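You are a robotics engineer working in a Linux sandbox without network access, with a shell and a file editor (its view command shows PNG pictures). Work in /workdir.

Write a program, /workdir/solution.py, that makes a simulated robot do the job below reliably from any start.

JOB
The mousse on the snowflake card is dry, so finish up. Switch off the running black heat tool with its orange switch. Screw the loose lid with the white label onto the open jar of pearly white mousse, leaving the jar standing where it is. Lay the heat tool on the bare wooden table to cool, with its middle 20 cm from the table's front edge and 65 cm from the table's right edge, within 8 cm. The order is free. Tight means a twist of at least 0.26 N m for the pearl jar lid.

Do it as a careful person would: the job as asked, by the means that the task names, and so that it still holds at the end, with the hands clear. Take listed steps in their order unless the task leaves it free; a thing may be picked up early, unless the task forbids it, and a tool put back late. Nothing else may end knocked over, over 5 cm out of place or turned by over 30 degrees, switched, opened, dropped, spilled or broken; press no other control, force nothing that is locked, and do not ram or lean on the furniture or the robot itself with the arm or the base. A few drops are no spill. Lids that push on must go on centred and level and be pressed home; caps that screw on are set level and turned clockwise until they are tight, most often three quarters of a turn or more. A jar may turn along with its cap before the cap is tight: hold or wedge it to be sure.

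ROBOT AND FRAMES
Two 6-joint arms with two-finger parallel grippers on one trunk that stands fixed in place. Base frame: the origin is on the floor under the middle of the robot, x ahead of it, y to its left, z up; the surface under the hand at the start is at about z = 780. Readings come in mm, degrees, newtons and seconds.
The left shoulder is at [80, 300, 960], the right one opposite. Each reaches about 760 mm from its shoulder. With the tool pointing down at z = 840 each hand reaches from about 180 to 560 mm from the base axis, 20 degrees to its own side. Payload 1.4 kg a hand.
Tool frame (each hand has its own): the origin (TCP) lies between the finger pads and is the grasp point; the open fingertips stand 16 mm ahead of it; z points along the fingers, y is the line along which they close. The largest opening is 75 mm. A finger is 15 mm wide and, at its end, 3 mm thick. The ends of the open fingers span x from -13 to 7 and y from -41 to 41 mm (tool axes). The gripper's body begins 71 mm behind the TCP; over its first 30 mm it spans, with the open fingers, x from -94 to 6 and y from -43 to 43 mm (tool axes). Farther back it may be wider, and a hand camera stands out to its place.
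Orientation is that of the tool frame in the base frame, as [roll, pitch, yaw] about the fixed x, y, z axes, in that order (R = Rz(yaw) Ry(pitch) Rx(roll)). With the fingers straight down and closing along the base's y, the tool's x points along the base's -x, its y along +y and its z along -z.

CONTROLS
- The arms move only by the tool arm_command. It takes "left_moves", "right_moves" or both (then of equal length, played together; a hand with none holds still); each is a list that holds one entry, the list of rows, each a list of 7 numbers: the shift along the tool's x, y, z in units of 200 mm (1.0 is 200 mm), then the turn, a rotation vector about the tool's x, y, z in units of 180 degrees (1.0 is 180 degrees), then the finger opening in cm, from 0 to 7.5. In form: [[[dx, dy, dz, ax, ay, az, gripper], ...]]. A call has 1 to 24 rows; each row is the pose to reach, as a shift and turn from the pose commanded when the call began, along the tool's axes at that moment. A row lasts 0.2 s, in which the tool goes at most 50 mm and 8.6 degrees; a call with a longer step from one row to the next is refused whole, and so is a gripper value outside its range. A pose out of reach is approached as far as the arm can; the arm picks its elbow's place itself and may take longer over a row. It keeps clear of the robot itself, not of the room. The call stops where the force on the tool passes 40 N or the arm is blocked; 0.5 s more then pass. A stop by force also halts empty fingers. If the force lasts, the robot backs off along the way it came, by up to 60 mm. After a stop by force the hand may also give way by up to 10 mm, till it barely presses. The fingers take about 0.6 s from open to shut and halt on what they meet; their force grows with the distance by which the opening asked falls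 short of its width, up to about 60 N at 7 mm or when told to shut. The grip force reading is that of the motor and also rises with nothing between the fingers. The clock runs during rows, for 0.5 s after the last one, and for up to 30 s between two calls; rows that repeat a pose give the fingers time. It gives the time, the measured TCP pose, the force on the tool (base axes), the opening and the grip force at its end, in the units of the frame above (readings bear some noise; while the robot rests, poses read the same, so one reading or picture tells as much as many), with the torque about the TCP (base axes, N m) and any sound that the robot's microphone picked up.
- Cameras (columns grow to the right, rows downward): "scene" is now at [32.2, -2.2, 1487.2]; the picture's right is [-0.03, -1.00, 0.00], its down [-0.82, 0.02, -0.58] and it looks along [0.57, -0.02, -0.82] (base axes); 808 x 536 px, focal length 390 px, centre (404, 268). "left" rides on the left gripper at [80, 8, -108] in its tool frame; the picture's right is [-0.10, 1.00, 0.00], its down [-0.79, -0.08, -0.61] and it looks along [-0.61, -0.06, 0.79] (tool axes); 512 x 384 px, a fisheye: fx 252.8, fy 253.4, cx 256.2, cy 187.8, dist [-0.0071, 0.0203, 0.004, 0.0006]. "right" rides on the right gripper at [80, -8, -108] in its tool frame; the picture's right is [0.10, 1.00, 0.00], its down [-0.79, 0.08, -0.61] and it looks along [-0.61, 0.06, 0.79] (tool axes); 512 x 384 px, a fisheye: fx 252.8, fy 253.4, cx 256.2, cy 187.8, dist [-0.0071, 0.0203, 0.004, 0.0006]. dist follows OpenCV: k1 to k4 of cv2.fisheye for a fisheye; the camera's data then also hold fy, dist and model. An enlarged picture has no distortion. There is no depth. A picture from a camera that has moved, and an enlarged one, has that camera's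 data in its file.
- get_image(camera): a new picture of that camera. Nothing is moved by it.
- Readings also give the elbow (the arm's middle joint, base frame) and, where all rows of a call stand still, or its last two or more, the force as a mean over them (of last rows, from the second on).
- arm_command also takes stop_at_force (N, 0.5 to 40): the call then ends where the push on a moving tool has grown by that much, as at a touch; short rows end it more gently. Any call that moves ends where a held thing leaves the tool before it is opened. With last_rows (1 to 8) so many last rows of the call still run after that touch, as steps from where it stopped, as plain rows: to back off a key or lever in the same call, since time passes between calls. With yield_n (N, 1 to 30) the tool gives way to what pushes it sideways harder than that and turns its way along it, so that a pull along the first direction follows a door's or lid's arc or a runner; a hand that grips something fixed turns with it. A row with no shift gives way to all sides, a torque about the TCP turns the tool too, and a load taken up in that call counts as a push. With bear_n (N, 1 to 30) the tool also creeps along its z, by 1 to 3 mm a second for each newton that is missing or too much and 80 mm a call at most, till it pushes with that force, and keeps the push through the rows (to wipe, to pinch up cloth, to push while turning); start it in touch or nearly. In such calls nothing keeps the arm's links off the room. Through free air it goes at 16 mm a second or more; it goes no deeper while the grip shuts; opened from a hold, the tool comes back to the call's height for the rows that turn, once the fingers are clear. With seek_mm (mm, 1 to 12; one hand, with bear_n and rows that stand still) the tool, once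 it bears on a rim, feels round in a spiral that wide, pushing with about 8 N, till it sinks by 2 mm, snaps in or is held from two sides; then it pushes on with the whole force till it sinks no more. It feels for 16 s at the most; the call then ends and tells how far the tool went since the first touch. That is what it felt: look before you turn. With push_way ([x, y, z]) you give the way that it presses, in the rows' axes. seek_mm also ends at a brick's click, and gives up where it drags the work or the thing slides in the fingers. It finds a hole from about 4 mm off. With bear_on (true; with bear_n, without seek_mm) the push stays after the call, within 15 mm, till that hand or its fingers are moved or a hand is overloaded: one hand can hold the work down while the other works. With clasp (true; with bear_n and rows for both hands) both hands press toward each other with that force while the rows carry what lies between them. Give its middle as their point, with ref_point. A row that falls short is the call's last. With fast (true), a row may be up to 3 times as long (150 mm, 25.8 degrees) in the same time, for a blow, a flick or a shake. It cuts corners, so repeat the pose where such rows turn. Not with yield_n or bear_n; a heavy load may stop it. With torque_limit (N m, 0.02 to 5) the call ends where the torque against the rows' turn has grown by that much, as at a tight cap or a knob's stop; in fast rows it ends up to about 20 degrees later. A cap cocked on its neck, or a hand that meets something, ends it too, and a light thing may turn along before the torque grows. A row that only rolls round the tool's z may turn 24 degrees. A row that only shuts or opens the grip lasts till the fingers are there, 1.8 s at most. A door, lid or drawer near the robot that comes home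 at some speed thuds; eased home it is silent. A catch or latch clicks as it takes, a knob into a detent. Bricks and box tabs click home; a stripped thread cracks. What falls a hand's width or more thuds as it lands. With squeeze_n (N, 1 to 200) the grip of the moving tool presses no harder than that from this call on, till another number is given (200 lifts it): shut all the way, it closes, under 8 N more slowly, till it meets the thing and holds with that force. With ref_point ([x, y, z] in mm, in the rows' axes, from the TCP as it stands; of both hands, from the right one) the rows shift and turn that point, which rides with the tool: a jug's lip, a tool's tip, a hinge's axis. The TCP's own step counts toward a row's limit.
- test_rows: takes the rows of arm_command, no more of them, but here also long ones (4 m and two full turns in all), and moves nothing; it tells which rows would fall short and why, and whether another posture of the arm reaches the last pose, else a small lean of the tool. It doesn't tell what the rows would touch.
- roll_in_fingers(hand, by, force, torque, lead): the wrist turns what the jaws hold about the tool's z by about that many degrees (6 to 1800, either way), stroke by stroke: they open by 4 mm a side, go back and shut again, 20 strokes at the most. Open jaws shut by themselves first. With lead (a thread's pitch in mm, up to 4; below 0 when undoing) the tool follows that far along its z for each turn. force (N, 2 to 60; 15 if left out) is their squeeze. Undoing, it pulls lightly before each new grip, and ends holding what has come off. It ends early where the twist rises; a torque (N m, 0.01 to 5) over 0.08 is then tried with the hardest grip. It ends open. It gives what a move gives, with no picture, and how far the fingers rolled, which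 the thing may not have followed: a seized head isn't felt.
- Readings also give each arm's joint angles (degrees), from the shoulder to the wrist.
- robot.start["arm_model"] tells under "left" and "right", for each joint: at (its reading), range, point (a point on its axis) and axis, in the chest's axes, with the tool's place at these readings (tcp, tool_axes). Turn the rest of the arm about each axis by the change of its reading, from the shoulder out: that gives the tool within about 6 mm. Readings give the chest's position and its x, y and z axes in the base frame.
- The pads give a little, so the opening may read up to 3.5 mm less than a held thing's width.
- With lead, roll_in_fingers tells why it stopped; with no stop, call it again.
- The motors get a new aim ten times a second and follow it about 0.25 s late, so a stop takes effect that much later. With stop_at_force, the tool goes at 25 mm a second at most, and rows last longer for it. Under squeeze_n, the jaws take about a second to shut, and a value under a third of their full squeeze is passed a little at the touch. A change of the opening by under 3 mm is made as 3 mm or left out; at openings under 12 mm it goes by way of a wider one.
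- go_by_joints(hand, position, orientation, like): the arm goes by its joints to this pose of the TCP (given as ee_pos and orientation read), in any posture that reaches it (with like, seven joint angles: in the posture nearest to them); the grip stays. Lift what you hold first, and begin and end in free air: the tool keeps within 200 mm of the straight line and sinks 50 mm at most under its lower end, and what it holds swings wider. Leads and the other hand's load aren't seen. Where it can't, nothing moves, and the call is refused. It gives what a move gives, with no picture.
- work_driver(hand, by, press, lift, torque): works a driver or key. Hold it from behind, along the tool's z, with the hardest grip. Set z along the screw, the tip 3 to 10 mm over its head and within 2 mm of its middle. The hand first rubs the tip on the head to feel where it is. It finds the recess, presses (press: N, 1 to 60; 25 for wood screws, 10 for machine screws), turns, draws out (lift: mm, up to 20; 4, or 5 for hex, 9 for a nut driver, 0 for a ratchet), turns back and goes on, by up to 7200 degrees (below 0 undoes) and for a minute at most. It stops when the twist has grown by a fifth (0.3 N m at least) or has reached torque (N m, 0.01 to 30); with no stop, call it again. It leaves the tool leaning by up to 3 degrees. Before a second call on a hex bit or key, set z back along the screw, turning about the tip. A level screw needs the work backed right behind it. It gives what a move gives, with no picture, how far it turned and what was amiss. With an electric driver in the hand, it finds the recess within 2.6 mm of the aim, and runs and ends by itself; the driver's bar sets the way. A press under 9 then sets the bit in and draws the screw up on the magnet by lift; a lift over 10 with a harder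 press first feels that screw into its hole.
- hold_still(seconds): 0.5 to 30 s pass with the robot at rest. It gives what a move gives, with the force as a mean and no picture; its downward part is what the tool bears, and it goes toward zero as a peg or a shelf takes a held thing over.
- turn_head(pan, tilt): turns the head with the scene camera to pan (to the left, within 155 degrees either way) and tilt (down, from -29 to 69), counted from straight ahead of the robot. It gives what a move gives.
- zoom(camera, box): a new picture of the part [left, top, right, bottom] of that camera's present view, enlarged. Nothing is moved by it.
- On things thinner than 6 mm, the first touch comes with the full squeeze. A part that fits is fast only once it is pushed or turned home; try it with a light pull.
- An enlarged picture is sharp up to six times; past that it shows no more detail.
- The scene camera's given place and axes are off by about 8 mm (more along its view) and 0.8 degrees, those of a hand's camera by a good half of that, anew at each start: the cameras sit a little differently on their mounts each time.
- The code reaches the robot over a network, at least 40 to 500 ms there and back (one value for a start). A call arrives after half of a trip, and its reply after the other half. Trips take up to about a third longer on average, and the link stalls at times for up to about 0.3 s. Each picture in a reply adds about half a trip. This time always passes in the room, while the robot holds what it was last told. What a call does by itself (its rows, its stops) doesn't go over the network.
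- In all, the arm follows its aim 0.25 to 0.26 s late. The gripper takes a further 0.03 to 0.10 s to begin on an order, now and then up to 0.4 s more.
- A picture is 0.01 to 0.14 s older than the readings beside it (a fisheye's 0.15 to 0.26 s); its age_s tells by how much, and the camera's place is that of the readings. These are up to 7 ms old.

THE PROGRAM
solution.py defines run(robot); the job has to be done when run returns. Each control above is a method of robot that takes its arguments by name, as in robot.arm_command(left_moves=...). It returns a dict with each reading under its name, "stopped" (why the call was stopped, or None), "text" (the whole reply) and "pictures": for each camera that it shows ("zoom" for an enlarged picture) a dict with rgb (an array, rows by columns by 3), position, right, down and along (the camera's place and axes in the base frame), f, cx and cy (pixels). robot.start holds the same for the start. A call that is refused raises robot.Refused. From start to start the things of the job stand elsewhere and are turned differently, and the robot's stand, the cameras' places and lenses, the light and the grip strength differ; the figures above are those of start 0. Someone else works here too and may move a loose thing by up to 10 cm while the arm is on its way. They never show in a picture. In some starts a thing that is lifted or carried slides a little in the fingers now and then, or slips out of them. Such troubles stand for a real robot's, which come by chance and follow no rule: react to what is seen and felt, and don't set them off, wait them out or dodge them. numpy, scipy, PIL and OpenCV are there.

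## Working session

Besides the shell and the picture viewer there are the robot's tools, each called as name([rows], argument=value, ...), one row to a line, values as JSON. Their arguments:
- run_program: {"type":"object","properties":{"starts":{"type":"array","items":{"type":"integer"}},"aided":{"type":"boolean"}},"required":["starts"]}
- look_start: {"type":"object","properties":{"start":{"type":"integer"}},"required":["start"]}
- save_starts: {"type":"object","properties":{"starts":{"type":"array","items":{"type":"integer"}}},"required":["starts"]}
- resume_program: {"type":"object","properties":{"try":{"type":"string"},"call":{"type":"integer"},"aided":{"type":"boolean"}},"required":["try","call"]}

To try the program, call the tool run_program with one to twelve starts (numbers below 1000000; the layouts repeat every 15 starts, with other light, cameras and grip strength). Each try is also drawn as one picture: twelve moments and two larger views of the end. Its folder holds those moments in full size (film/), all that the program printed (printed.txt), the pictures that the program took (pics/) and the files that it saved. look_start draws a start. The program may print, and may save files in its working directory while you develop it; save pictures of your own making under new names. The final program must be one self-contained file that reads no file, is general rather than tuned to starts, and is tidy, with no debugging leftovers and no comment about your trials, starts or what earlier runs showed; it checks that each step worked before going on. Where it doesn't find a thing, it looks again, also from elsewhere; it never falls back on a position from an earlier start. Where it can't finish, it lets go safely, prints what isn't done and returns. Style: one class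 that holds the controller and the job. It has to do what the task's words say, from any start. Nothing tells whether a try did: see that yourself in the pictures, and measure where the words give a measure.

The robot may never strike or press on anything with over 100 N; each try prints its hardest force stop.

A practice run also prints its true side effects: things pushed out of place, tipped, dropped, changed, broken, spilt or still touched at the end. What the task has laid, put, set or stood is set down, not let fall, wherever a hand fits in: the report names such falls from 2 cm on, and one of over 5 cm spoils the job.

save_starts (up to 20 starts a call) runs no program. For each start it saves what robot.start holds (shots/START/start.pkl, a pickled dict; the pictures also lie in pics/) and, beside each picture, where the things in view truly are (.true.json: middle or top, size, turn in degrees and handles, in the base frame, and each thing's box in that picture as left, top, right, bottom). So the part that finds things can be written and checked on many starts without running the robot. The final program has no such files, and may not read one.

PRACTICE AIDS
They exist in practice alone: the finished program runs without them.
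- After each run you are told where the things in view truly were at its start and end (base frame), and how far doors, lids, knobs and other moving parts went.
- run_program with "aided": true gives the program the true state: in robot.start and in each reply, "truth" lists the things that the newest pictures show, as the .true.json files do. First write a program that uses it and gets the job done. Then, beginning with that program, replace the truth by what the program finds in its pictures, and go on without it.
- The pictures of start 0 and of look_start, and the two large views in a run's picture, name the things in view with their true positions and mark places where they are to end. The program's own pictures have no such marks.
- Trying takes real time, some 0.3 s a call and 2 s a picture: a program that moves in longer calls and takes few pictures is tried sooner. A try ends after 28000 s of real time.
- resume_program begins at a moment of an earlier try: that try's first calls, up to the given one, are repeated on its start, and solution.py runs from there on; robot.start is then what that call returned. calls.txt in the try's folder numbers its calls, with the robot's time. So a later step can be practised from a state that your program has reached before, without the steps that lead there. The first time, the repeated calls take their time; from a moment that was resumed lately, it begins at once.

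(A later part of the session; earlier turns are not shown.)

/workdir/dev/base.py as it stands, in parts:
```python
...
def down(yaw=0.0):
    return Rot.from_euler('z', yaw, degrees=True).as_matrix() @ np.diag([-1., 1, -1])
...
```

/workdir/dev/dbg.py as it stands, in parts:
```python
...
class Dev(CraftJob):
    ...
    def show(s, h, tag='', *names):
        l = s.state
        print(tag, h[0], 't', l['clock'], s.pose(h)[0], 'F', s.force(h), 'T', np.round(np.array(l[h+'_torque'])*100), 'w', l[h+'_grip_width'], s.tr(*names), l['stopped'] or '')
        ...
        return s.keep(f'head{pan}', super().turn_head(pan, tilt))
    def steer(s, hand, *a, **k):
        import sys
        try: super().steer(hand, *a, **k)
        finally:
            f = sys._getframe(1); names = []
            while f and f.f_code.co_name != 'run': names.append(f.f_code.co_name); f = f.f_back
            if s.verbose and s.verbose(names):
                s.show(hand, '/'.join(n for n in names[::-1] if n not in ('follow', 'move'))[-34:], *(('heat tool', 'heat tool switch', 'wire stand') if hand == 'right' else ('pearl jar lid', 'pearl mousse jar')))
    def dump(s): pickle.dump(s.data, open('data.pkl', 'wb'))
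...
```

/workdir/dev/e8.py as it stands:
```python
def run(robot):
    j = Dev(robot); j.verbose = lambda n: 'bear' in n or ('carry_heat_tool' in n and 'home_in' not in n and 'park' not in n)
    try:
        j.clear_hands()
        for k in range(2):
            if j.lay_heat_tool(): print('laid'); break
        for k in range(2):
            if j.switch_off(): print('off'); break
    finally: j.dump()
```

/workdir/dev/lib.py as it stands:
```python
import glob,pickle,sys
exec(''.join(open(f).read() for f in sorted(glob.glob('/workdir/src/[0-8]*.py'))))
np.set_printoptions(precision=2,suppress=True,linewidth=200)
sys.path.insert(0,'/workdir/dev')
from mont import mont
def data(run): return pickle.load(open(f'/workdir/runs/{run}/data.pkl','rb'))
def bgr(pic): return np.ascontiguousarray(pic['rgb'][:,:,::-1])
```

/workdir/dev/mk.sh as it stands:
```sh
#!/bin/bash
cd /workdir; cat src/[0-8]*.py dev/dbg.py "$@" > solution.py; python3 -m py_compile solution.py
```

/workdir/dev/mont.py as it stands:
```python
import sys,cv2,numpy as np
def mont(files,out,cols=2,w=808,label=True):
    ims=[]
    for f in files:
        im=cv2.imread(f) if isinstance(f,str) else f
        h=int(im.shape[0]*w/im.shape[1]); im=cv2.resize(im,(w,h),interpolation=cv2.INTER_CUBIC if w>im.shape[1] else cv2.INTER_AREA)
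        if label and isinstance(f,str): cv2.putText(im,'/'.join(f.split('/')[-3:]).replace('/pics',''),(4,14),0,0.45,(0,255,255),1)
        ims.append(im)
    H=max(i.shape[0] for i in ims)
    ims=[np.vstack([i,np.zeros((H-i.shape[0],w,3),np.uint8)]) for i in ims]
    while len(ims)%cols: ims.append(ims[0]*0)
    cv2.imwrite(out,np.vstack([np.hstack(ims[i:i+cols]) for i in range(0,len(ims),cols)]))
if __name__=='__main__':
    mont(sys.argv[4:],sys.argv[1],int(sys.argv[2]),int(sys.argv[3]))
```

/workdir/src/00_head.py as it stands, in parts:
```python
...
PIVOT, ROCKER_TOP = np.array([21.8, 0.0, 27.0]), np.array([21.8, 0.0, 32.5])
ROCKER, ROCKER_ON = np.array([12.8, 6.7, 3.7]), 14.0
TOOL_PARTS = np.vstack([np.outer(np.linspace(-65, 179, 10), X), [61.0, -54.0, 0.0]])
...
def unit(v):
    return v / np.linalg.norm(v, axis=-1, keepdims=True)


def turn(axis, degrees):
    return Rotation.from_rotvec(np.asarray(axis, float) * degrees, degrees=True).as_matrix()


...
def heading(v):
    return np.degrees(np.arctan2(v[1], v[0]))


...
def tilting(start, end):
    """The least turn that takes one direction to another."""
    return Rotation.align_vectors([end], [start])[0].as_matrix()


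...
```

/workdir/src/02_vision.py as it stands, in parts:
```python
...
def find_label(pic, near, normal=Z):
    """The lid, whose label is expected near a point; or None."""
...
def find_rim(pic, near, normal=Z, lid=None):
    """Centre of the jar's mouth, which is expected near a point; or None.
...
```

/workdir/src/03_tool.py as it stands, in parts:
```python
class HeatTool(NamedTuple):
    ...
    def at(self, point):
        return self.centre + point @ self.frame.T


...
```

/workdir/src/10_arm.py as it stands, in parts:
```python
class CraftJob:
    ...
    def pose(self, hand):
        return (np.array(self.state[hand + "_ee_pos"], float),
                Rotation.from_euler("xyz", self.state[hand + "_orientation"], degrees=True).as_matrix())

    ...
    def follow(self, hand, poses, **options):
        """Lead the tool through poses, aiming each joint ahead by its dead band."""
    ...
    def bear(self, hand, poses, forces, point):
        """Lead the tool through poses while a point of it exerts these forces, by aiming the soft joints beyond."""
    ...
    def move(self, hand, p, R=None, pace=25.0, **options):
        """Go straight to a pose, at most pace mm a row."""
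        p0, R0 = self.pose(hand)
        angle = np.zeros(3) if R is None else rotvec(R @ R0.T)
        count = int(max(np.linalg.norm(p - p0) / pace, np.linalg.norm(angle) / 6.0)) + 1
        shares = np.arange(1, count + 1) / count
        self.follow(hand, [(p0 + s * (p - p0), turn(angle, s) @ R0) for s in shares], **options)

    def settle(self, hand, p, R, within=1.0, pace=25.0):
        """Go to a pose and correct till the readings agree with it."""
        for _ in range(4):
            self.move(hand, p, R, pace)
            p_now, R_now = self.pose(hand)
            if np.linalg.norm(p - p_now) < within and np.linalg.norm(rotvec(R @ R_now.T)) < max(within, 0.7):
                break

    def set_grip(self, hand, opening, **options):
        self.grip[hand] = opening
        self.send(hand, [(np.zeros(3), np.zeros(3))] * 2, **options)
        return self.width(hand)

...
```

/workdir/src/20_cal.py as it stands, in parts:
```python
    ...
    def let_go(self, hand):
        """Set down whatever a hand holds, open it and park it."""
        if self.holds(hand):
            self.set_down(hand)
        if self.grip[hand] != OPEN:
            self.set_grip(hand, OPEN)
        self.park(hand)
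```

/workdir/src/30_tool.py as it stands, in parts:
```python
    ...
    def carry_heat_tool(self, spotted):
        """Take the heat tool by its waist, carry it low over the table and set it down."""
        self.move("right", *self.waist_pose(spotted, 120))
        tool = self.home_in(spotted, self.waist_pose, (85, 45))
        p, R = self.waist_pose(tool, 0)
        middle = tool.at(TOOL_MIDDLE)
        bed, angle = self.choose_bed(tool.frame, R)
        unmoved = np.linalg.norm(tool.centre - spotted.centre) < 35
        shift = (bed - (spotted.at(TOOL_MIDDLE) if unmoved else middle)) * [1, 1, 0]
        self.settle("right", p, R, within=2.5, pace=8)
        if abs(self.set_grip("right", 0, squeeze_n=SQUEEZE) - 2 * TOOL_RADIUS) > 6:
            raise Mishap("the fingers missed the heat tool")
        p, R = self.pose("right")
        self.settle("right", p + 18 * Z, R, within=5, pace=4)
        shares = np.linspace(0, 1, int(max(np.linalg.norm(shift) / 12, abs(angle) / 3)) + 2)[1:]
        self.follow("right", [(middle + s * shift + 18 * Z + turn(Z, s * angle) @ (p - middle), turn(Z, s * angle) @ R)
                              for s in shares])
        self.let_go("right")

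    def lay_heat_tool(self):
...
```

```bash
cd /workdir && cut -c1-230 runs/015*/printed.txt | head -14; head -50 runs/015*/calls.txt | cut -c1-200; grep -il smear -r runs/*/*.txt
```

```text
   table 0.238 0.083
lay_heat_tool/carry_heat_tool r t 15.2 [606.6 -86.2 929.6] F [-8.2 -1.2 -0.6] T [-1. -6. -2.] w 75.0 tool [641, -28, 813] 45.0 0 switch [617, -53, 841] 14.0  stand [682, -52, 813] 0.0  
    tool [601.4 -65.2 813.9] [46.3  1.   0.5] 11.8 True end [  6.4 -13.7  69. ]
    tool [603.1 -66.2 813.2] [47.   0.8  1.3] 8.4 True end [17.5  3.1 27.3]
y_heat_tool/carry_heat_tool/settle r t 21.5 [618.1 -48.5 811.7] F [-8.3 -3.5  0.1] T [-3.  0.  1.] w 75.0 tool [641, -28, 813] 45.0 0 switch [617, -53, 841] 14.0  stand [682, -52, 813] 0.0  
y_heat_tool/carry_heat_tool/settle r t 24.4 [611.9 -50.8 817.2] F [-4.6 -1.7 -3.5] T [ 5. -7.  4.] w 51.5 tool [633, -30, 816] 45.0 3 switch [610, -55, 845] 14.0  stand [674, -54, 815] 0.0  
y_heat_tool/carry_heat_tool/settle r t 26.0 [616.  -49.4 827.4] F [ 5.9  1.5 -2.2] T [-8.  8. -2.] w 51.5 tool [637, -29, 825] 45.0 2 switch [613, -53, 854] 14.0  stand [678, -53, 825] 0.0  
y_heat_tool/carry_heat_tool/settle r t 27.2 [617.6 -49.4 822.8] F [ 0.1  0.6 -4.1] T [-6.  2.  7.] w 51.5 tool [638, -29, 821] 45.0 1 switch [614, -53, 850] 14.0  stand [679, -53, 821] 0.0  
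y_heat_tool/carry_heat_tool/settle r t 28.5 [618.2 -48.2 827.2] F [ 0.4 -0.6 -4.8] T [-3.  2. -2.] w 51.5 tool [639, -28, 825] 45.0 1 switch [615, -52, 854] 14.0  stand [679, -52, 825] 0.0  
lay_heat_tool/carry_heat_tool r t 33.5 [ 436.2 -199.3  825.3] F [ 3.5  1.4 -5.1] T [-12.   5.  -4.] w 51.5 tool [445, -171, 823] 70.0 3 switch [433, -202, 853] 14.0  stand [492, -175, 824] 0.0  
ol/carry_heat_tool/let_go/set_down r t 34.9 [ 432.2 -200.   819. ] F [-0.2  0.2 -1.1] T [-10.  10.  -1.] w 51.5 tool [441, -171, 817] 70.0 3 switch [429, -202, 847] 14.0  stand [488, -176, 817] 0.0  
ol/carry_heat_tool/let_go/set_down r t 36.2 [ 429.8 -200.4  812.4] F [ 0.4  0.5 -0.9] T [-12.  10.   1.] w 51.5 tool [439, -172, 811] 70.0 3 switch [427, -203, 841] 14.0  stand [486, -176, 811] 0.0  
ol/carry_heat_tool/let_go/set_down r t 37.6 [ 431.8 -198.8  808.9] F [-1.   1.   1.1] T [-2.  6.  3.] w 51.5 tool [441, -170, 808] 71.0 3 switch [429, -202, 837] 14.0  stand [488, -175, 809] 0.0  
ol/carry_heat_tool/let_go/set_down r t 39.0 [ 434.7 -197.   807.3] F [-0.1  0.1  2.7] T [9. 6. 2.] w 51.5 tool [444, -168, 807] 71.0 2 switch [432, -200, 836] 14.0  stand [491, -172, 808] 0.0  
1 2.2 s arm_command
2 4.3 s arm_command
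3 5.7 s turn_head
4 5.8 s get_image
5 7.7 s turn_head
6 7.7 s get_image
7 7.9 s zoom
8 9.4 s turn_head
9 9.5 s get_image
10 10.9 s arm_command
11 11.0 s zoom
12 15.2 s arm_command
13 16.4 s arm_command
14 16.5 s zoom
15 18.1 s arm_command
16 19.1 s arm_command
17 19.1 s zoom
18 21.5 s arm_command
19 22.6 s arm_command
20 24.4 s arm_command
21 26.0 s arm_command
22 27.2 s arm_command
23 28.5 s arm_command
24 33.5 s arm_command
25 34.9 s arm_command
26 36.2 s arm_command
27 37.6 s arm_command
28 39.0 s arm_command
29 40.4 s arm_command
30 41.3 s arm_command
31 42.5 s arm_command
32 44.8 s arm_command
33 48.4 s arm_command
34 49.6 s turn_head
35 49.7 s get_image
36 49.8 s zoom
37 51.3 s turn_head
38 51.4 s get_image
39 51.5 s zoom
40 55.0 s arm_command
41 56.4 s arm_command
42 57.5 s arm_command
43 57.6 s zoom
44 59.1 s arm_command
45 59.1 s zoom
46 60.6 s arm_command
47 61.6 s arm_command
48 62.6 s arm_command
49 62.6 s zoom
50 64.8 s arm_command
```

View /workdir/runs/015_start8/film.png

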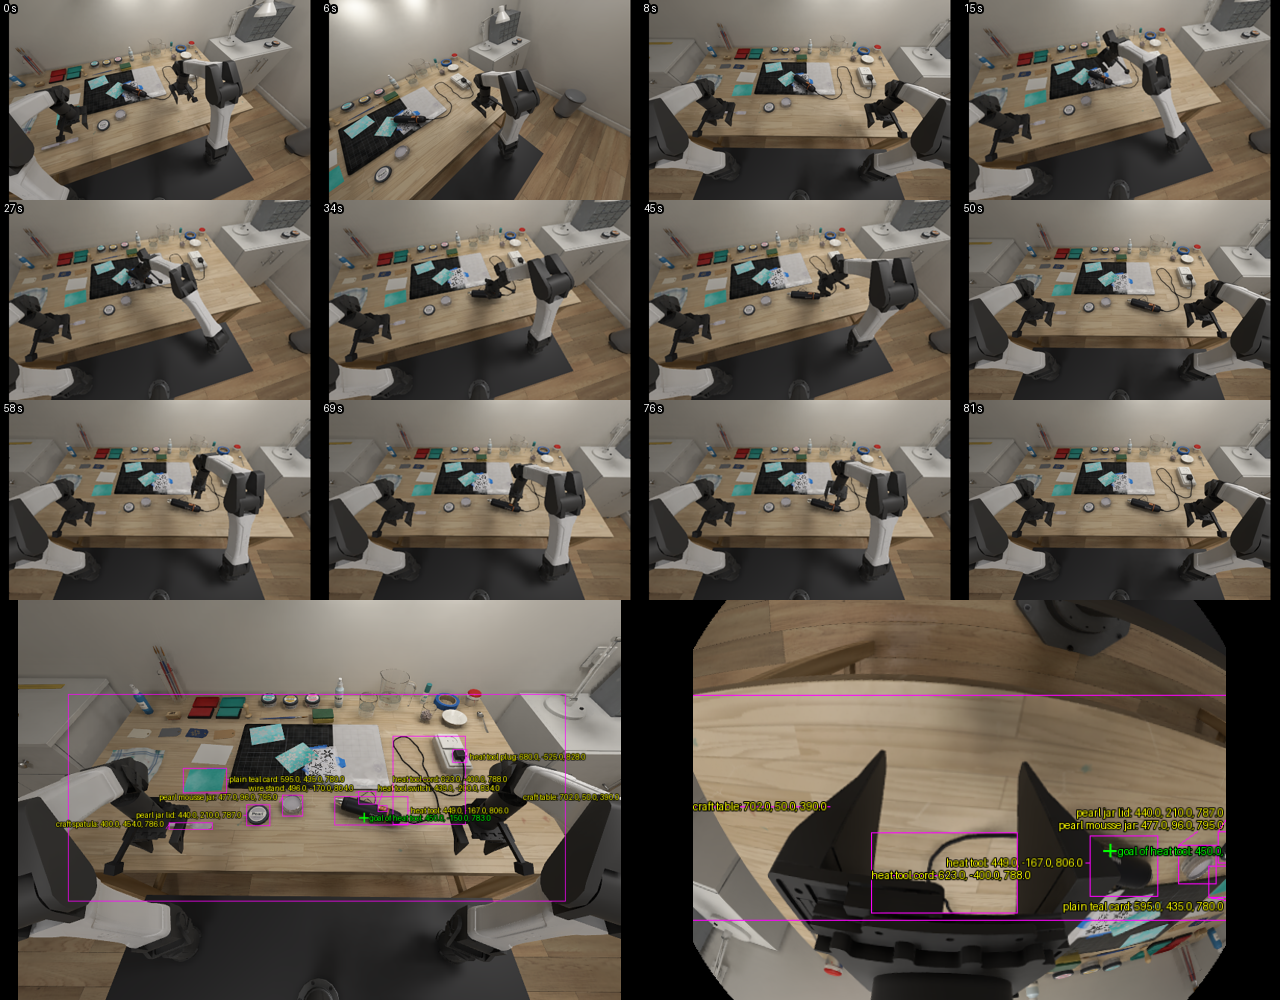

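```bash
cd /workdir && python3 - <<'E'
def sub(f,a,b,n=1):
    s=open(f).read(); assert s.count(a)>=1,(f,a); open(f,'w').write(s.replace(a,b))
sub('src/30_tool.py','''        p, R = self.pose("right")
        self.settle("right", p + 18 * Z, R, within=5, pace=4)
        shares = np.linspace(0, 1, int(max(np.linalg.norm(shift) / 12, abs(angle) / 3)) + 2)[1:]
        self.follow("right", [(middle + s * shift + 18 * Z + turn(Z, s * angle) @ (p - middle), turn(Z, s * angle) @ R)
                              for s in shares])
        self.let_go("right")
''','''        (p, R), heel = self.pose("right"), tool.at(HEEL)

        def carried(share, pitch, lift):
            raised, turned = turn(tool.frame[:, 1], -pitch), turn(Z, share * angle)
            return (middle + share * shift + lift * Z + turned @ (heel + raised @ (p - heel) - middle),
                    turned @ raised @ R)

        self.bear("right", [carried(0, pitch, 0) for pitch in (1, 2.5, 4, 5.5)],
                  np.outer([0.4, 0.7, 1, 1], TOOL_WEIGHT * Z), (middle - p) @ R)
        self.settle("right", *carried(0, 6, 16), within=5, pace=4)
        shares = np.linspace(0, 1, int(max(np.linalg.norm(shift) / 12, abs(angle) / 3)) + 2)[1:]
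        self.follow("right", [carried(share, 6, 16) for share in shares])
        self.move("right", *carried(1, 1.5, 6), pace=4)
        self.let_go("right")
''')
sub('src/30_tool.py','''"""Take the heat tool by its waist, carry it low over the table and set it down."""''','''"""Take the heat tool by its waist, raise its nozzle off the card first, carry it low and set it down."""''')
sub('src/00_head.py','''ROCKER, ROCKER_ON =''','''HEEL, TOOL_WEIGHT = np.array([-25.0, 0.0, -26.0]), 3.5
ROCKER, ROCKER_ON =''')
sub('dev/dbg.py',"""    def steer(s""","""    def set_grip(s, hand, *a, **k):
        w = super().set_grip(hand, *a, **k)
        if s.loud: s.show(hand, 'grip', *(('heat tool', 'wire stand') if hand == 'right' else ('pearl jar lid', 'pearl mousse jar')))
        return w
    def steer(s""")
open('dev/e10.py','w').write('''def run(robot):
    j = Dev(robot); j.verbose = lambda n: 'press_lid' in n or ('carry_heat_tool' in n and 'home_in' not in n and 'park' not in n and 'set_down' not in n)
    try: j.run()
    finally: j.dump()
''')
E
dev/mk.sh dev/e10.py
```

```text
(no output)
```

run_program(starts=[8], aided=true)

```text
start 8: the program ran to its end; ended at 323 s after 248 calls; force stops 0; side effects: none; picture: runs/016_start8/film.png
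truly, at the start (base frame, mm): heat tool switch middle [617.0, -53.0, 841.0], turned to 14.0 degrees (shut 0.0, open 14.0); pearl mousse jar middle [477.0, 96.0, 795.0], turned -6.0 degrees; heat tool middle [641.0, -28.0, 813.0], turned 45.0 degrees; craft table middle [702.0, 50.0, 390.0], turned -90.0 degrees; pearl jar lid middle [440.0, 210.0, 787.0], turned -90.0 degrees; craft spatula middle [400.0, 454.0, 786.0], turned -90.0 degrees; plain teal card middle [595.0, 435.0, 780.0], its own corners [[536.0, 501.0, 780.0], [546.0, 361.0, 780.0], [654.0, 369.0, 780.0], [644.0, 509.0, 780.0]], 100% lying open; heat tool cord middle [655.0, -359.0, 788.0]; left tape strip middle [643.0, 54.0, 789.0], turned -90.0 degrees; heat tool plug middle [680.0, -525.0, 828.0], turned -90.0 degrees; right tape strip middle [683.0, -82.0, 789.0], turned -90.0 degrees; white card middle [730.0, 440.0, 780.0], its own corners [[682.0, 514.0, 780.0], [670.0, 375.0, 780.0], [778.0, 366.0, 780.0], [790.0, 505.0, 780.0]], 100% lying open; wire stand middle [682.0, -52.0, 813.0], turned to 0.0 degrees (shut 0.0, open 65.0); teal snowflake card middle [712.0, 96.0, 787.0], its own corners [[625.0, 112.0, 787.0], [718.0, 7.0, 788.0], [798.0, 79.0, 787.0], [706.0, 184.0, 787.0]], 100% lying open; snowflake stencil middle [677.0, -7.0, 787.0], turned -84.0 degrees; glass craft mat middle [733.0, 41.0, 783.0], turned -90.0 degrees
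truly, at the end (base frame, mm): heat tool switch middle [434.0, -206.0, 834.0], turned to -0.1 degrees (shut 0.0, open 14.0); pearl mousse jar middle [476.0, 95.0, 795.0], turned -10.0 degrees; heat tool middle [444.0, -173.0, 806.0], turned 72.0 degrees; craft table middle [702.0, 50.0, 390.0], turned -90.0 degrees; craft spatula middle [400.0, 454.0, 786.0], turned -90.0 degrees; wire stand middle [491.0, -176.0, 805.0], turned to 0.0 degrees (shut 0.0, open 65.0); plain teal card middle [595.0, 435.0, 780.0], its own corners [[536.0, 501.0, 780.0], [546.0, 361.0, 780.0], [654.0, 369.0, 780.0], [644.0, 509.0, 780.0]], 100% lying open; heat tool cord middle [620.0, -401.0, 788.0]; pearl jar lid middle [476.0, 95.0, 806.0], turned -9.0 degrees; heat tool plug middle [680.0, -525.0, 828.0], turned -90.0 degrees
truly, parts that move: heat tool switch turns from 0 (shut) to 14 (open) degrees: 14 at the start, -1.6 to 14 on the way, -0.1 at the end; wire stand turns from 0 (shut) to 65 (open) degrees: 0 at the start, 0 to 0 on the way, 0 at the end
795] -6.0 0 
/screw_lid/turn_lid/press_lid/bear l t 256.4 [475.1  97.6 817.7] F [-5.8  2.5  1.4] T [-7. -8.  5.] w 71.7 lid [475, 95, 807] 44.0 0 jar [475, 95, 795] -7.0 0 
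grip l t 257.9 [475.3  97.3 817.6] F [ 1.4 -0.2  2. ] T [0. 1. 5.] w 75.0 lid [475, 95, 807] 44.0 0 jar [475, 95, 795] -7.0 0 
   label contrast 1.08
    lid [472.6  99.1 811.6] [3.1 0.6] rel [26.2  1.9 33. ]
   label contrast 1.12
    lid [474.5  99.  813. ] [2.9 0.6] rel [20.3 -1.   1. ]
grip l t 280.3 [474.3  96.6 819.2] F [-6.4  3.3  0.6] T [ 2. -9.  1.] w 72.1 lid [475, 95, 807] 43.0 0 jar [475, 95, 795] -8.0 0 
   label contrast 1.15
    lid [474.4  98.3 812.6] [3.1 0.5] rel [-0.4 -0.1  6.8]
/screw_lid/turn_lid/press_lid/bear l t 282.6 [470.1  97.9 814.1] F [ 1.   0.1 26.9] T [ -1. -28.   7.] w 72.1 lid [475, 95, 807] 43.0 0 jar [475, 95, 795] -8.0 0 
/screw_lid/turn_lid/press_lid/bear l t 284.4 [468.5  98.9 809.2] F [ 3.1 -0.8 32.9] T [ -5. -30.  18.] w 72.1 lid [475, 95, 807] 29.0 0 jar [475, 95, 795] -8.0 0 
/screw_lid/turn_lid/press_lid/bear l t 286.1 [468.4  99.4 808.7] F [ 1.4 -0.4 35.8] T [-22. -79.  22.] w 72.1 lid [475, 95, 807] 15.0 0 jar [475, 95, 795] -8.0 0 
/screw_lid/turn_lid/press_lid/bear l t 287.9 [468.2  99.6 808.5] F [ 2.4 -0.7 35.5] T [-23. -74.  34.] w 72.1 lid [475, 95, 806] 2.0 0 jar [475, 95, 795] -8.0 0 
/screw_lid/turn_lid/press_lid/bear l t 289.7 [468.3  99.6 808.5] F [ 2.8 -1.1 35.2] T [ -7. -50.  38.] w 72.1 lid [475, 95, 806] -1.0 0 jar [475, 95, 795] -8.0 0 
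/screw_lid/turn_lid/press_lid/bear l t 291.4 [468.3  99.7 808.5] F [ 3.  -1.6 34.5] T [ 16. -16.  41.] w 72.1 lid [475, 95, 806] -4.0 0 jar [475, 95, 795] -8.0 0 
/screw_lid/turn_lid/press_lid/bear l t 293.2 [468.4  99.9 808.4] F [ 1.3 -0.5 34.7] T [  0. -38.  45.] w 72.1 lid [475, 95, 806] -6.0 0 jar [475, 95, 795] -9.0 0 
/screw_lid/turn_lid/press_lid/bear l t 295.0 [468.8 100.  808.5] F [ 2.5 -1.  35. ] T [-17. -48.  47.] w 72.1 lid [476, 95, 806] -8.0 0 jar [476, 95, 795] -11.0 0 
/screw_lid/turn_lid/press_lid/bear l t 296.8 [469.3 100.2 808.4] F [ 2.6 -1.1 35.5] T [-14. -46.  46.] w 72.1 lid [476, 96, 806] -11.0 0 jar [476, 96, 795] -13.0 0 
/screw_lid/turn_lid/press_lid/bear l t 298.9 [475.1  96.7 818. ] F [-2.1  1.5  2.7] T [-5. -4. -6.] w 72.1 lid [476, 95, 806] -9.0 0 jar [476, 95, 795] -10.0 0 
grip l t 299.9 [473.7  97.4 814.6] F [-1.6  1.1  1.6] T [-5. -4. -6.] w 75.0 lid [476, 95, 806] -9.0 0 jar [476, 95, 795] -10.0 0 
   label contrast 1.02
   label contrast 1.02
The job is done.
```

```bash
cd /workdir && sed 's/  */ /g; s/^[a-z_/]*\/\([a-z_]*\/[a-z_]*\) /\1 /' runs/016*/printed.txt | cut -c1-190 | head -72
```

```text
 table 0.238 0.084
lay_heat_tool/carry_heat_tool r t 15.3 [605.4 -85.7 932.1] F [5.1 3.2 3. ] T [-4. 8. -4.] w 75.0 tool [641, -28, 813] 45.0 0 switch [617, -53, 841] 14.0 stand [682, -52, 813] 0.0 
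 tool [601.7 -65. 813.9] [46.2 0.6 0.2] 11.8 True end [ 7.8 -14. 70.6]
 tool [603.2 -66. 813.3] [47. 0.5 1.1] 9.4 True end [18.3 2. 32.1]
carry_heat_tool/settle r t 21.6 [620.1 -46.8 814.1] F [-6.5 -2.5 0.1] T [-4. 0. -6.] w 75.0 tool [641, -28, 813] 45.0 0 switch [617, -53, 841] 14.0 stand [682, -52, 813] 0.0 
carry_heat_tool/settle r t 22.6 [621.1 -47.7 817. ] F [ 0.5 -0.5 -0.8] T [ 2. -5. -3.] w 75.0 tool [641, -28, 813] 45.0 0 switch [617, -53, 841] 14.0 stand [682, -52, 813] 0.0 
carry_heat_tool/settle r t 23.6 [618.5 -49.1 811.4] F [ 4.2 1. -1.3] T [-3. -2. -4.] w 75.0 tool [641, -28, 813] 45.0 0 switch [617, -53, 841] 14.0 stand [682, -52, 813] 0.0 
grip r t 24.7 [618.5 -48.6 811.6] F [0.6 0.2 0.3] T [-5. 3. -2.] w 51.5 tool [640, -26, 813] 45.0 0 stand [680, -50, 813] 0.0 
carry_heat_tool/bear r t 26.7 [618.9 -46.1 814.6] F [ 7.4 3.5 -3.2] T [-16. 2. 1.] w 51.5 tool [638, -22, 818] 46.0 6 switch [612, -49, 842] 14.0 stand [679, -46, 819] -0.0 
carry_heat_tool/settle r t 28.4 [612.9 -52.6 824.2] F [ 8. 2.9 -4.3] T [-8. -3. -1.] w 51.5 tool [633, -29, 827] 45.0 5 switch [607, -56, 852] 14.0 stand [673, -53, 827] -0.0 
carry_heat_tool/settle r t 29.8 [613.3 -51. 830.7] F [-2.3 0.1 -5.5] T [-5. 1. 2.] w 51.5 tool [634, -29, 833] 45.0 5 switch [608, -56, 858] 14.0 stand [674, -53, 834] -0.0 
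lay_heat_tool/carry_heat_tool r t 34.8 [ 435.5 -205.8 828.8] F [ 3.8 0.1 -4.5] T [-14. 4. -1.] w 51.5 tool [445, -177, 833] 69.0 6 switch [431, -212, 857] 14.0 stand [491, -182, 835] -0.0 
lay_heat_tool/carry_heat_tool r t 36.1 [ 424. -204.6 817. ] F [-3.6 -0.5 -2.4] T [-4. 0. 7.] w 51.5 tool [434, -177, 820] 70.0 2 switch [423, -211, 847] 14.0 stand [481, -182, 819] 0.0 
grip r t 45.1 [ 432.3 -201. 803.3] F [ 1.2 -0.1 0.3] T [-1. -4. -6.] w 75.0 tool [444, -173, 806] 72.0 2 stand [491, -176, 804] 0.0 
grip r t 59.3 [ 452.2 -213.4 930.6] F [-1.8 -1. -0.2] T [ 1. -4. 6.] w 13.9 tool [444, -173, 806] 72.0 2 stand [491, -176, 804] 0.0 
 tool [ 426.2 -221.7 802. ] [72. -2.5 2.8] 21.1 True end [ 20. -15.2 81.7]
 tool [ 425.7 -221.6 802.8] [71.9 -2.5 3.1] 20.1 True end [20.7 0.3 79. ]
 tool [ 426.6 -223.2 802.1] [72. -2.1 3. ] 18.9 True end [21.9 2.4 54. ]
 tool [ 426. -223.4 806.8] [72.6 -3.9 1.1] 0.4 False end [24.7 -2.3 50.2]
grip r t 79.3 [ 436.9 -206.3 876.5] F [ 0.9 0.8 -1.3] T [-2. -2. 0.] w 75.0 tool [444, -173, 806] 72.0 2 stand [491, -176, 805] 0.0 
 label contrast 1.07
 rim contrast 0.264
 label contrast 0.11
 label contrast 1.06
 lid [434.9 208.9 791.4] [2.8 0.9] rel [35.4 22.9 81.3]
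 label contrast 1.08
 lid [437.2 210. 791.2] [2.8 1.1] rel [26.7 -2. 31.2]
 label contrast 1.12
 lid [438.9 211.6 791.8] [2.8 1.1] rel [18.8 -2.1 1.4]
grip l t 100.7 [439.2 209.6 797.3] F [-0.1 0.3 0.9] T [ 9. 3. -3.] w 71.9 lid [440, 210, 787] -90.0 0 jar [477, 96, 795] -6.0 0 
 label contrast 1.14
 lid [438.9 210.1 791.5] [2.8 1.2] rel [ 0.6 -0. 5.8]
 label contrast 1.17
 rim contrast 0.303
 mouth [473.7 97. 810.4] held [ 0.7 -0.1 5.7] [-12. 0.2] lid [508, 146, 838] -102.0 0 jar [477, 96, 795] -6.0 0
 label contrast 1.17
 rim contrast 0.259
 mouth [474.2 96.5 809.7] held [ 0.7 -0.1 5.7] [-12. 0.2] lid [487, 149, 836] -102.0 0 jar [477, 96, 795] -6.0 0
 label contrast 1.16
 rim contrast 0.343
 mouth [474.2 96.7 809.7] held [ 0.7 -0.2 5.7] [-12. 0.2] lid [480, 110, 830] -103.0 0 jar [477, 96, 795] -6.0 0
press_lid/bear l t 116.9 [473.5 95.8 827.1] F [-4.2 2.2 6.8] T [ 7. -19. -3.] w 71.9 lid [475, 93, 817] -102.0 0 jar [477, 96, 795] -6.0 0 
 sunk to 11.616156797730232
press_lid/bear l t 118.4 [473.6 95.2 827.9] F [-3.9 2.5 -0.3] T [ 0. -4. 2.] w 71.9 lid [475, 93, 817] -102.0 0 jar [477, 96, 795] -6.0 0 
 label contrast 1.17
 rim contrast 0.243
 mouth [475.7 99. 809.6] held [ 0.6 -0.1 5.6] [-11.7 0.2] lid [485, 146, 835] -102.0 0 jar [477, 96, 795] -6.0 0
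 label contrast 1.17
 rim contrast 0.257
 mouth [475.2 99. 809.6] held [ 0.7 -0. 5.7] [-11.8 0.2] lid [487, 150, 835] -102.0 0 jar [477, 96, 795] -6.0 0
 label contrast 1.16
 rim contrast 0.328
 mouth [474.4 96.5 809.6] held [ 0.7 -0.1 5.8] [-11.8 0.2] lid [481, 112, 830] -102.0 1 jar [477, 96, 795] -6.0 0
press_lid/bear l t 133.9 [474.6 93.6 827.1] F [-0.6 0.7 7. ] T [ 9. 5. -3.] w 71.9 lid [476, 92, 817] -102.0 1 jar [477, 96, 795] -6.0 0 
 sunk to 11.615158265972909
press_lid/bear l t 135.5 [473.2 92.3 828. ] F [-3.2 2.2 -0.9] T [-2. 1. -5.] w 71.9 lid [474, 90, 817] -103.0 1 jar [477, 96, 795] -6.0 0 
 label contrast 1.17
 rim contrast 0.256
 mouth [475.2 99.2 809.6] held [ 0.7 -0. 5.6] [-11.4 0.2] lid [485, 146, 837] -102.0 0 jar [477, 96, 795] -6.0 0
 label contrast 1.17
 rim contrast 0.282
 mouth [474.9 98.5 809.6] held [0.6 0.1 5.5] [-11.4 0.2] lid [488, 150, 837] -102.0 0 jar [477, 96, 795] -6.0 0
 label contrast 1.16
 rim contrast 0.33
 mouth [473.9 96.7 809.7] held [ 0.6 -0.1 5.7] [-11.4 0.2] lid [482, 112, 830] -102.0 0 jar [477, 96, 795] -6.0 0
press_lid/bear l t 149.9 [473.5 95.1 827.1] F [ 2.9 -0.9 8.2] T [ 7. -20. 2.] w 71.9 lid [475, 93, 817] -102.0 0 jar [477, 96, 795] -6.0 0 
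 sunk to 11.682651276607833
press_lid/bear l t 151.5 [474. 95.1 827.9] F [0.9 0.1 0.4] T [-3. -5. -2.] w 71.9 lid [475, 93, 817] -102.0 1 jar [477, 96, 795] -6.0 0 
Trouble: the lid doesn't go over the jar's neck
grip l t 171.1 [434.9 212.6 797. ] F [-0.9 0.5 4.3] T [-6. -6. 1.] w 75.0 lid [436, 211, 787] -90.0 0 jar [477, 96, 795] -6.0 0 
 label contrast 1.07
 rim contrast 0.263
```

View /workdir/runs/016_start8/film.png

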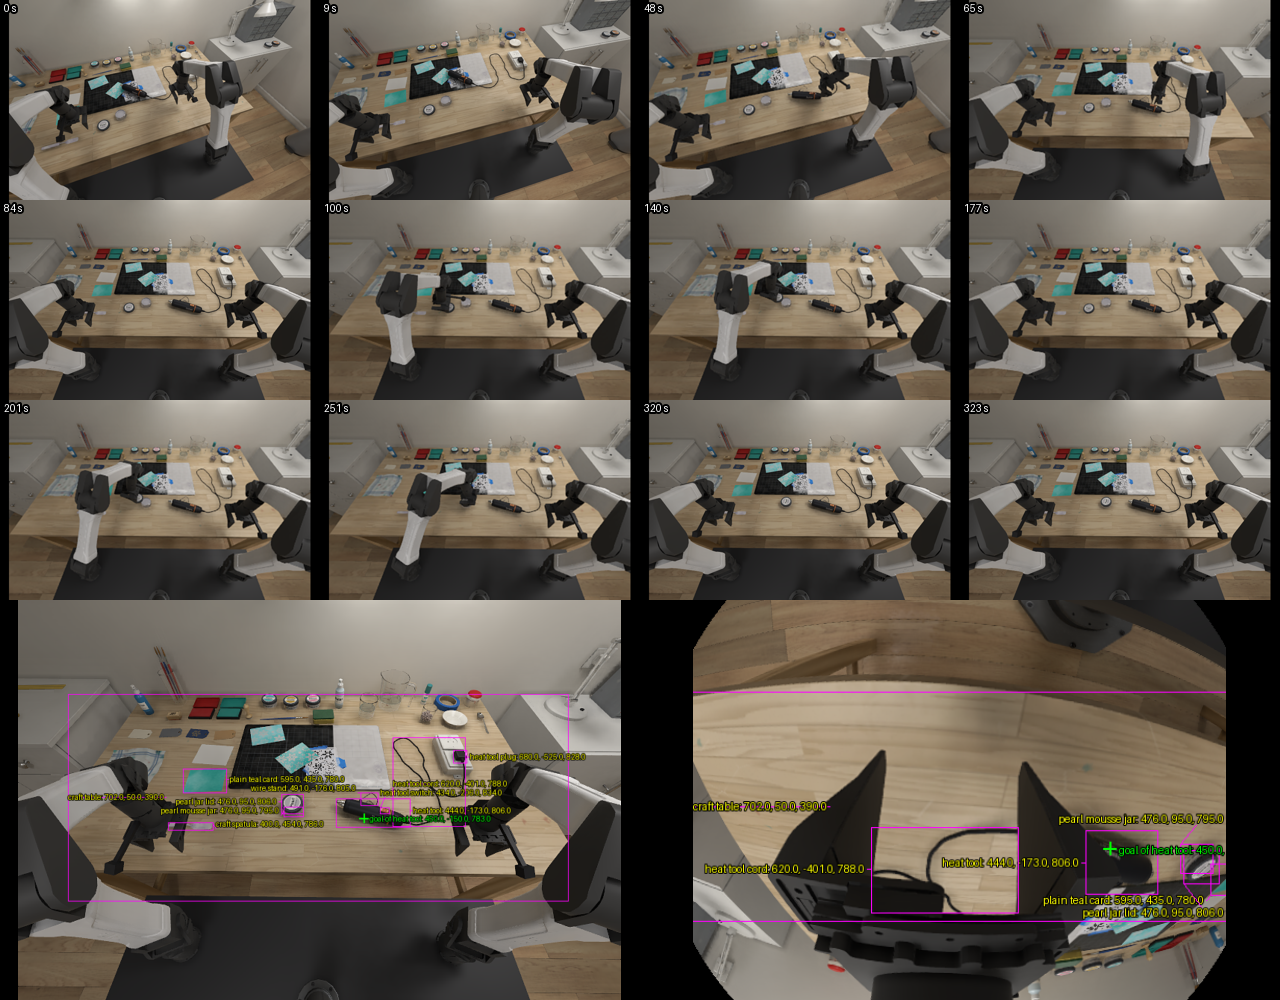

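```bash
cd /workdir && sed 's/  */ /g; s/^[a-z_/]*\/\([a-z_]*\/[a-z_]*\) /\1 /' runs/016*/printed.txt | cut -c1-190 | sed -n '73,112p' | grep -v contrast; python3 - <<'E' | grep -v contrast
exec(open('dev/lib.py').read())
D=[e for e in data('016_start8') if e['tag']=='look_at_mouth']
ims=[]
for i,e in enumerate(D):
    p,R=e['poses']['left']; lid=find_label(e['pic'],p+R@[0.7,0,5.7],R@unit(np.array([-.21,0,-1])))
    rim=find_rim(e['pic'],np.array([474.2,96.7,809.7]),lid.up,lid if i%3==2 else None)
    d=lid.top-rim; fr=tilting(Z,lid.up)
    T=np.array(e['truth']['pearl jar lid']['centre'])-e['truth']['pearl mousse jar']['centre']
    print(i,d@fr-[0,0,13.5],T-[0,0,21.75],np.degrees(lid.up[:2]),heading(-R[:,0]).round())
    if i in(1,2): ims.append(bgr(e['pic']))
mont(ims,'pics/a.png',2,512)
E
```

```text
 lid [428.6 209.8 791.4] [2.9 0.9] rel [33.5 20.4 82.3]
 lid [431.1 211.6 791.2] [2.9 1.1] rel [26.2 -2.1 32.5]
 lid [432.2 212.2 791.5] [2.9 1.1] rel [19.6 -0.4 0.9]
grip l t 194.6 [432.7 209.7 798.7] F [ 1.2 -0.1 -0.5] T [ 0. 1. -3.] w 71.7 lid [434, 210, 788] -92.0 0 jar [477, 96, 795] -6.0 0 
 lid [432.4 211.3 792.8] [2.9 1. ] rel [-0.5 -0.1 6.1]
 mouth [473.8 97.3 809.7] held [-0.4 0. 6.1] [-11.8 -0.1] lid [507, 146, 835] -104.0 0 jar [477, 96, 795] -6.0 0
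 mouth [474.1 97. 809.7] held [-0.5 -0.1 6. ] [-11.8 -0.1] lid [485, 150, 833] -104.0 1 jar [477, 96, 795] -6.0 0
 mouth [473.8 97. 809.7] held [-0.5 -0. 6.1] [-11.8 -0.1] lid [480, 110, 830] -104.0 0 jar [477, 96, 795] -6.0 0
press_lid/bear l t 210.7 [473.5 94. 827.5] F [ 0.8 -0.7 7.5] T [ 3. -15. 3.] w 71.7 lid [474, 92, 817] -104.0 0 jar [477, 96, 795] -6.0 0 
 sunk to 11.841340450931545
press_lid/bear l t 212.3 [473.7 93.8 828.2] F [-3.7 1.5 -0.5] T [-1. 2. 0.] w 71.7 lid [475, 92, 817] -104.0 0 jar [477, 96, 795] -6.0 0 
 mouth [475.3 98.3 809.6] held [-0.3 -0.1 6.1] [-11.7 -0.1] lid [486, 148, 836] -104.0 0 jar [477, 96, 795] -6.0 0
 mouth [475.8 99. 808.9] held [-0.4 -0. 6. ] [-11.7 -0.1] lid [488, 149, 837] -104.0 0 jar [477, 96, 795] -6.0 0
 mouth [474.3 97.3 808.9] held [-0.4 -0.1 6.2] [-11.7 -0.1] lid [481, 114, 827] -104.0 0 jar [477, 96, 795] -6.0 0
press_lid/bear l t 225.5 [473.5 96.8 820.2] F [-1.4 0.7 6.5] T [ 4. -23. -6.] w 71.7 lid [475, 95, 809] -104.0 0 jar [475, 95, 795] -6.0 0 
 sunk to 5.212712828954653
press_lid/bear l t 227.6 [469.4 98.2 814.5] F [ 0.3 0.6 27. ] T [-10. -50. 4.] w 71.7 lid [475, 95, 809] -104.0 0 jar [475, 95, 795] -6.0 0 
press_lid/bear l t 229.4 [467.9 98.9 811.1] F [ 1.2 0.3 32.2] T [ -4. -26. 16.] w 71.7 lid [475, 95, 809] -118.0 0 jar [475, 95, 795] -6.0 0 
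press_lid/bear l t 231.2 [467.6 99.6 810.3] F [ 0.7 -0. 34.8] T [-20. -65. 21.] w 71.7 lid [475, 95, 809] -132.0 0 jar [475, 95, 795] -6.0 0 
press_lid/bear l t 232.9 [467.8 99.8 810. ] F [ 0.8 0.5 35.7] T [ -74. -108. 20.] w 71.7 lid [475, 95, 809] -146.0 0 jar [475, 95, 795] -6.0 0 
press_lid/bear l t 234.7 [467.9 100.3 810. ] F [ 1.2 0.3 35.1] T [-41. -70. 15.] w 71.7 lid [475, 95, 809] -160.0 0 jar [475, 95, 795] -6.0 0 
press_lid/bear l t 236.5 [467.9 100.5 809.8] F [ 3.4 -1.1 35.4] T [-17. -37. 14.] w 71.7 lid [475, 95, 808] -174.0 0 jar [475, 95, 795] -6.0 0 
press_lid/bear l t 238.3 [468. 100.7 809.6] F [ 0.7 0.2 34.3] T [-23. -30. 14.] w 71.7 lid [475, 95, 808] 172.0 0 jar [475, 95, 795] -6.0 0 
0 [31.35 50.97 21.46] [31.   50.   21.25] [2.98 0.44] 79.0
1 [10.66 53.33 19.5 ] [10.   53.   19.25] [2.58 0.73] 79.0
2 [ 3.01 15.55 12.16] [ 3.   14.   13.25] [2.66 0.62] 79.0
3 [ 7.87 50.34 17.97] [ 8.   50.   18.25] [3.03 0.41] 79.0
4 [ 9.88 54.29 18.21] [10.   54.   18.25] [2.95 0.52] 79.0
5 [ 4.16 17.27 12.33] [ 4.   16.   13.25] [2.57 0.4 ] 79.0
6 [ 8.46 50.94 20.62] [ 8.   50.   20.25] [2.64 0.34] 80.0
7 [11.19 53.99 21.08] [11.   54.   20.25] [2.52 0.77] 80.0
8 [ 5.09 17.27 12.46] [ 5.   16.   13.25] [2.66 0.63] 79.0
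9 [30.65 50.5  19.35] [30.   50.   18.25] [2.79 0.37] 79.0
10 [ 8.43 54.09 17.22] [ 8.   54.   16.25] [3.43 0.53] 79.0
11 [ 3.69 15.2  12.28] [ 3.   14.   13.25] [2.82 0.5 ] 79.0
12 [ 8.54 53.18 19.09] [ 9.   52.   19.25] [2.95 0.5 ] 79.0
13 [10.71 53.59 20.64] [11.   53.   20.25] [2.63 0.41] 79.0
14 [ 4.87 18.97  9.87] [ 4.   18.   10.25] [2.77 0.33] 79.0
```

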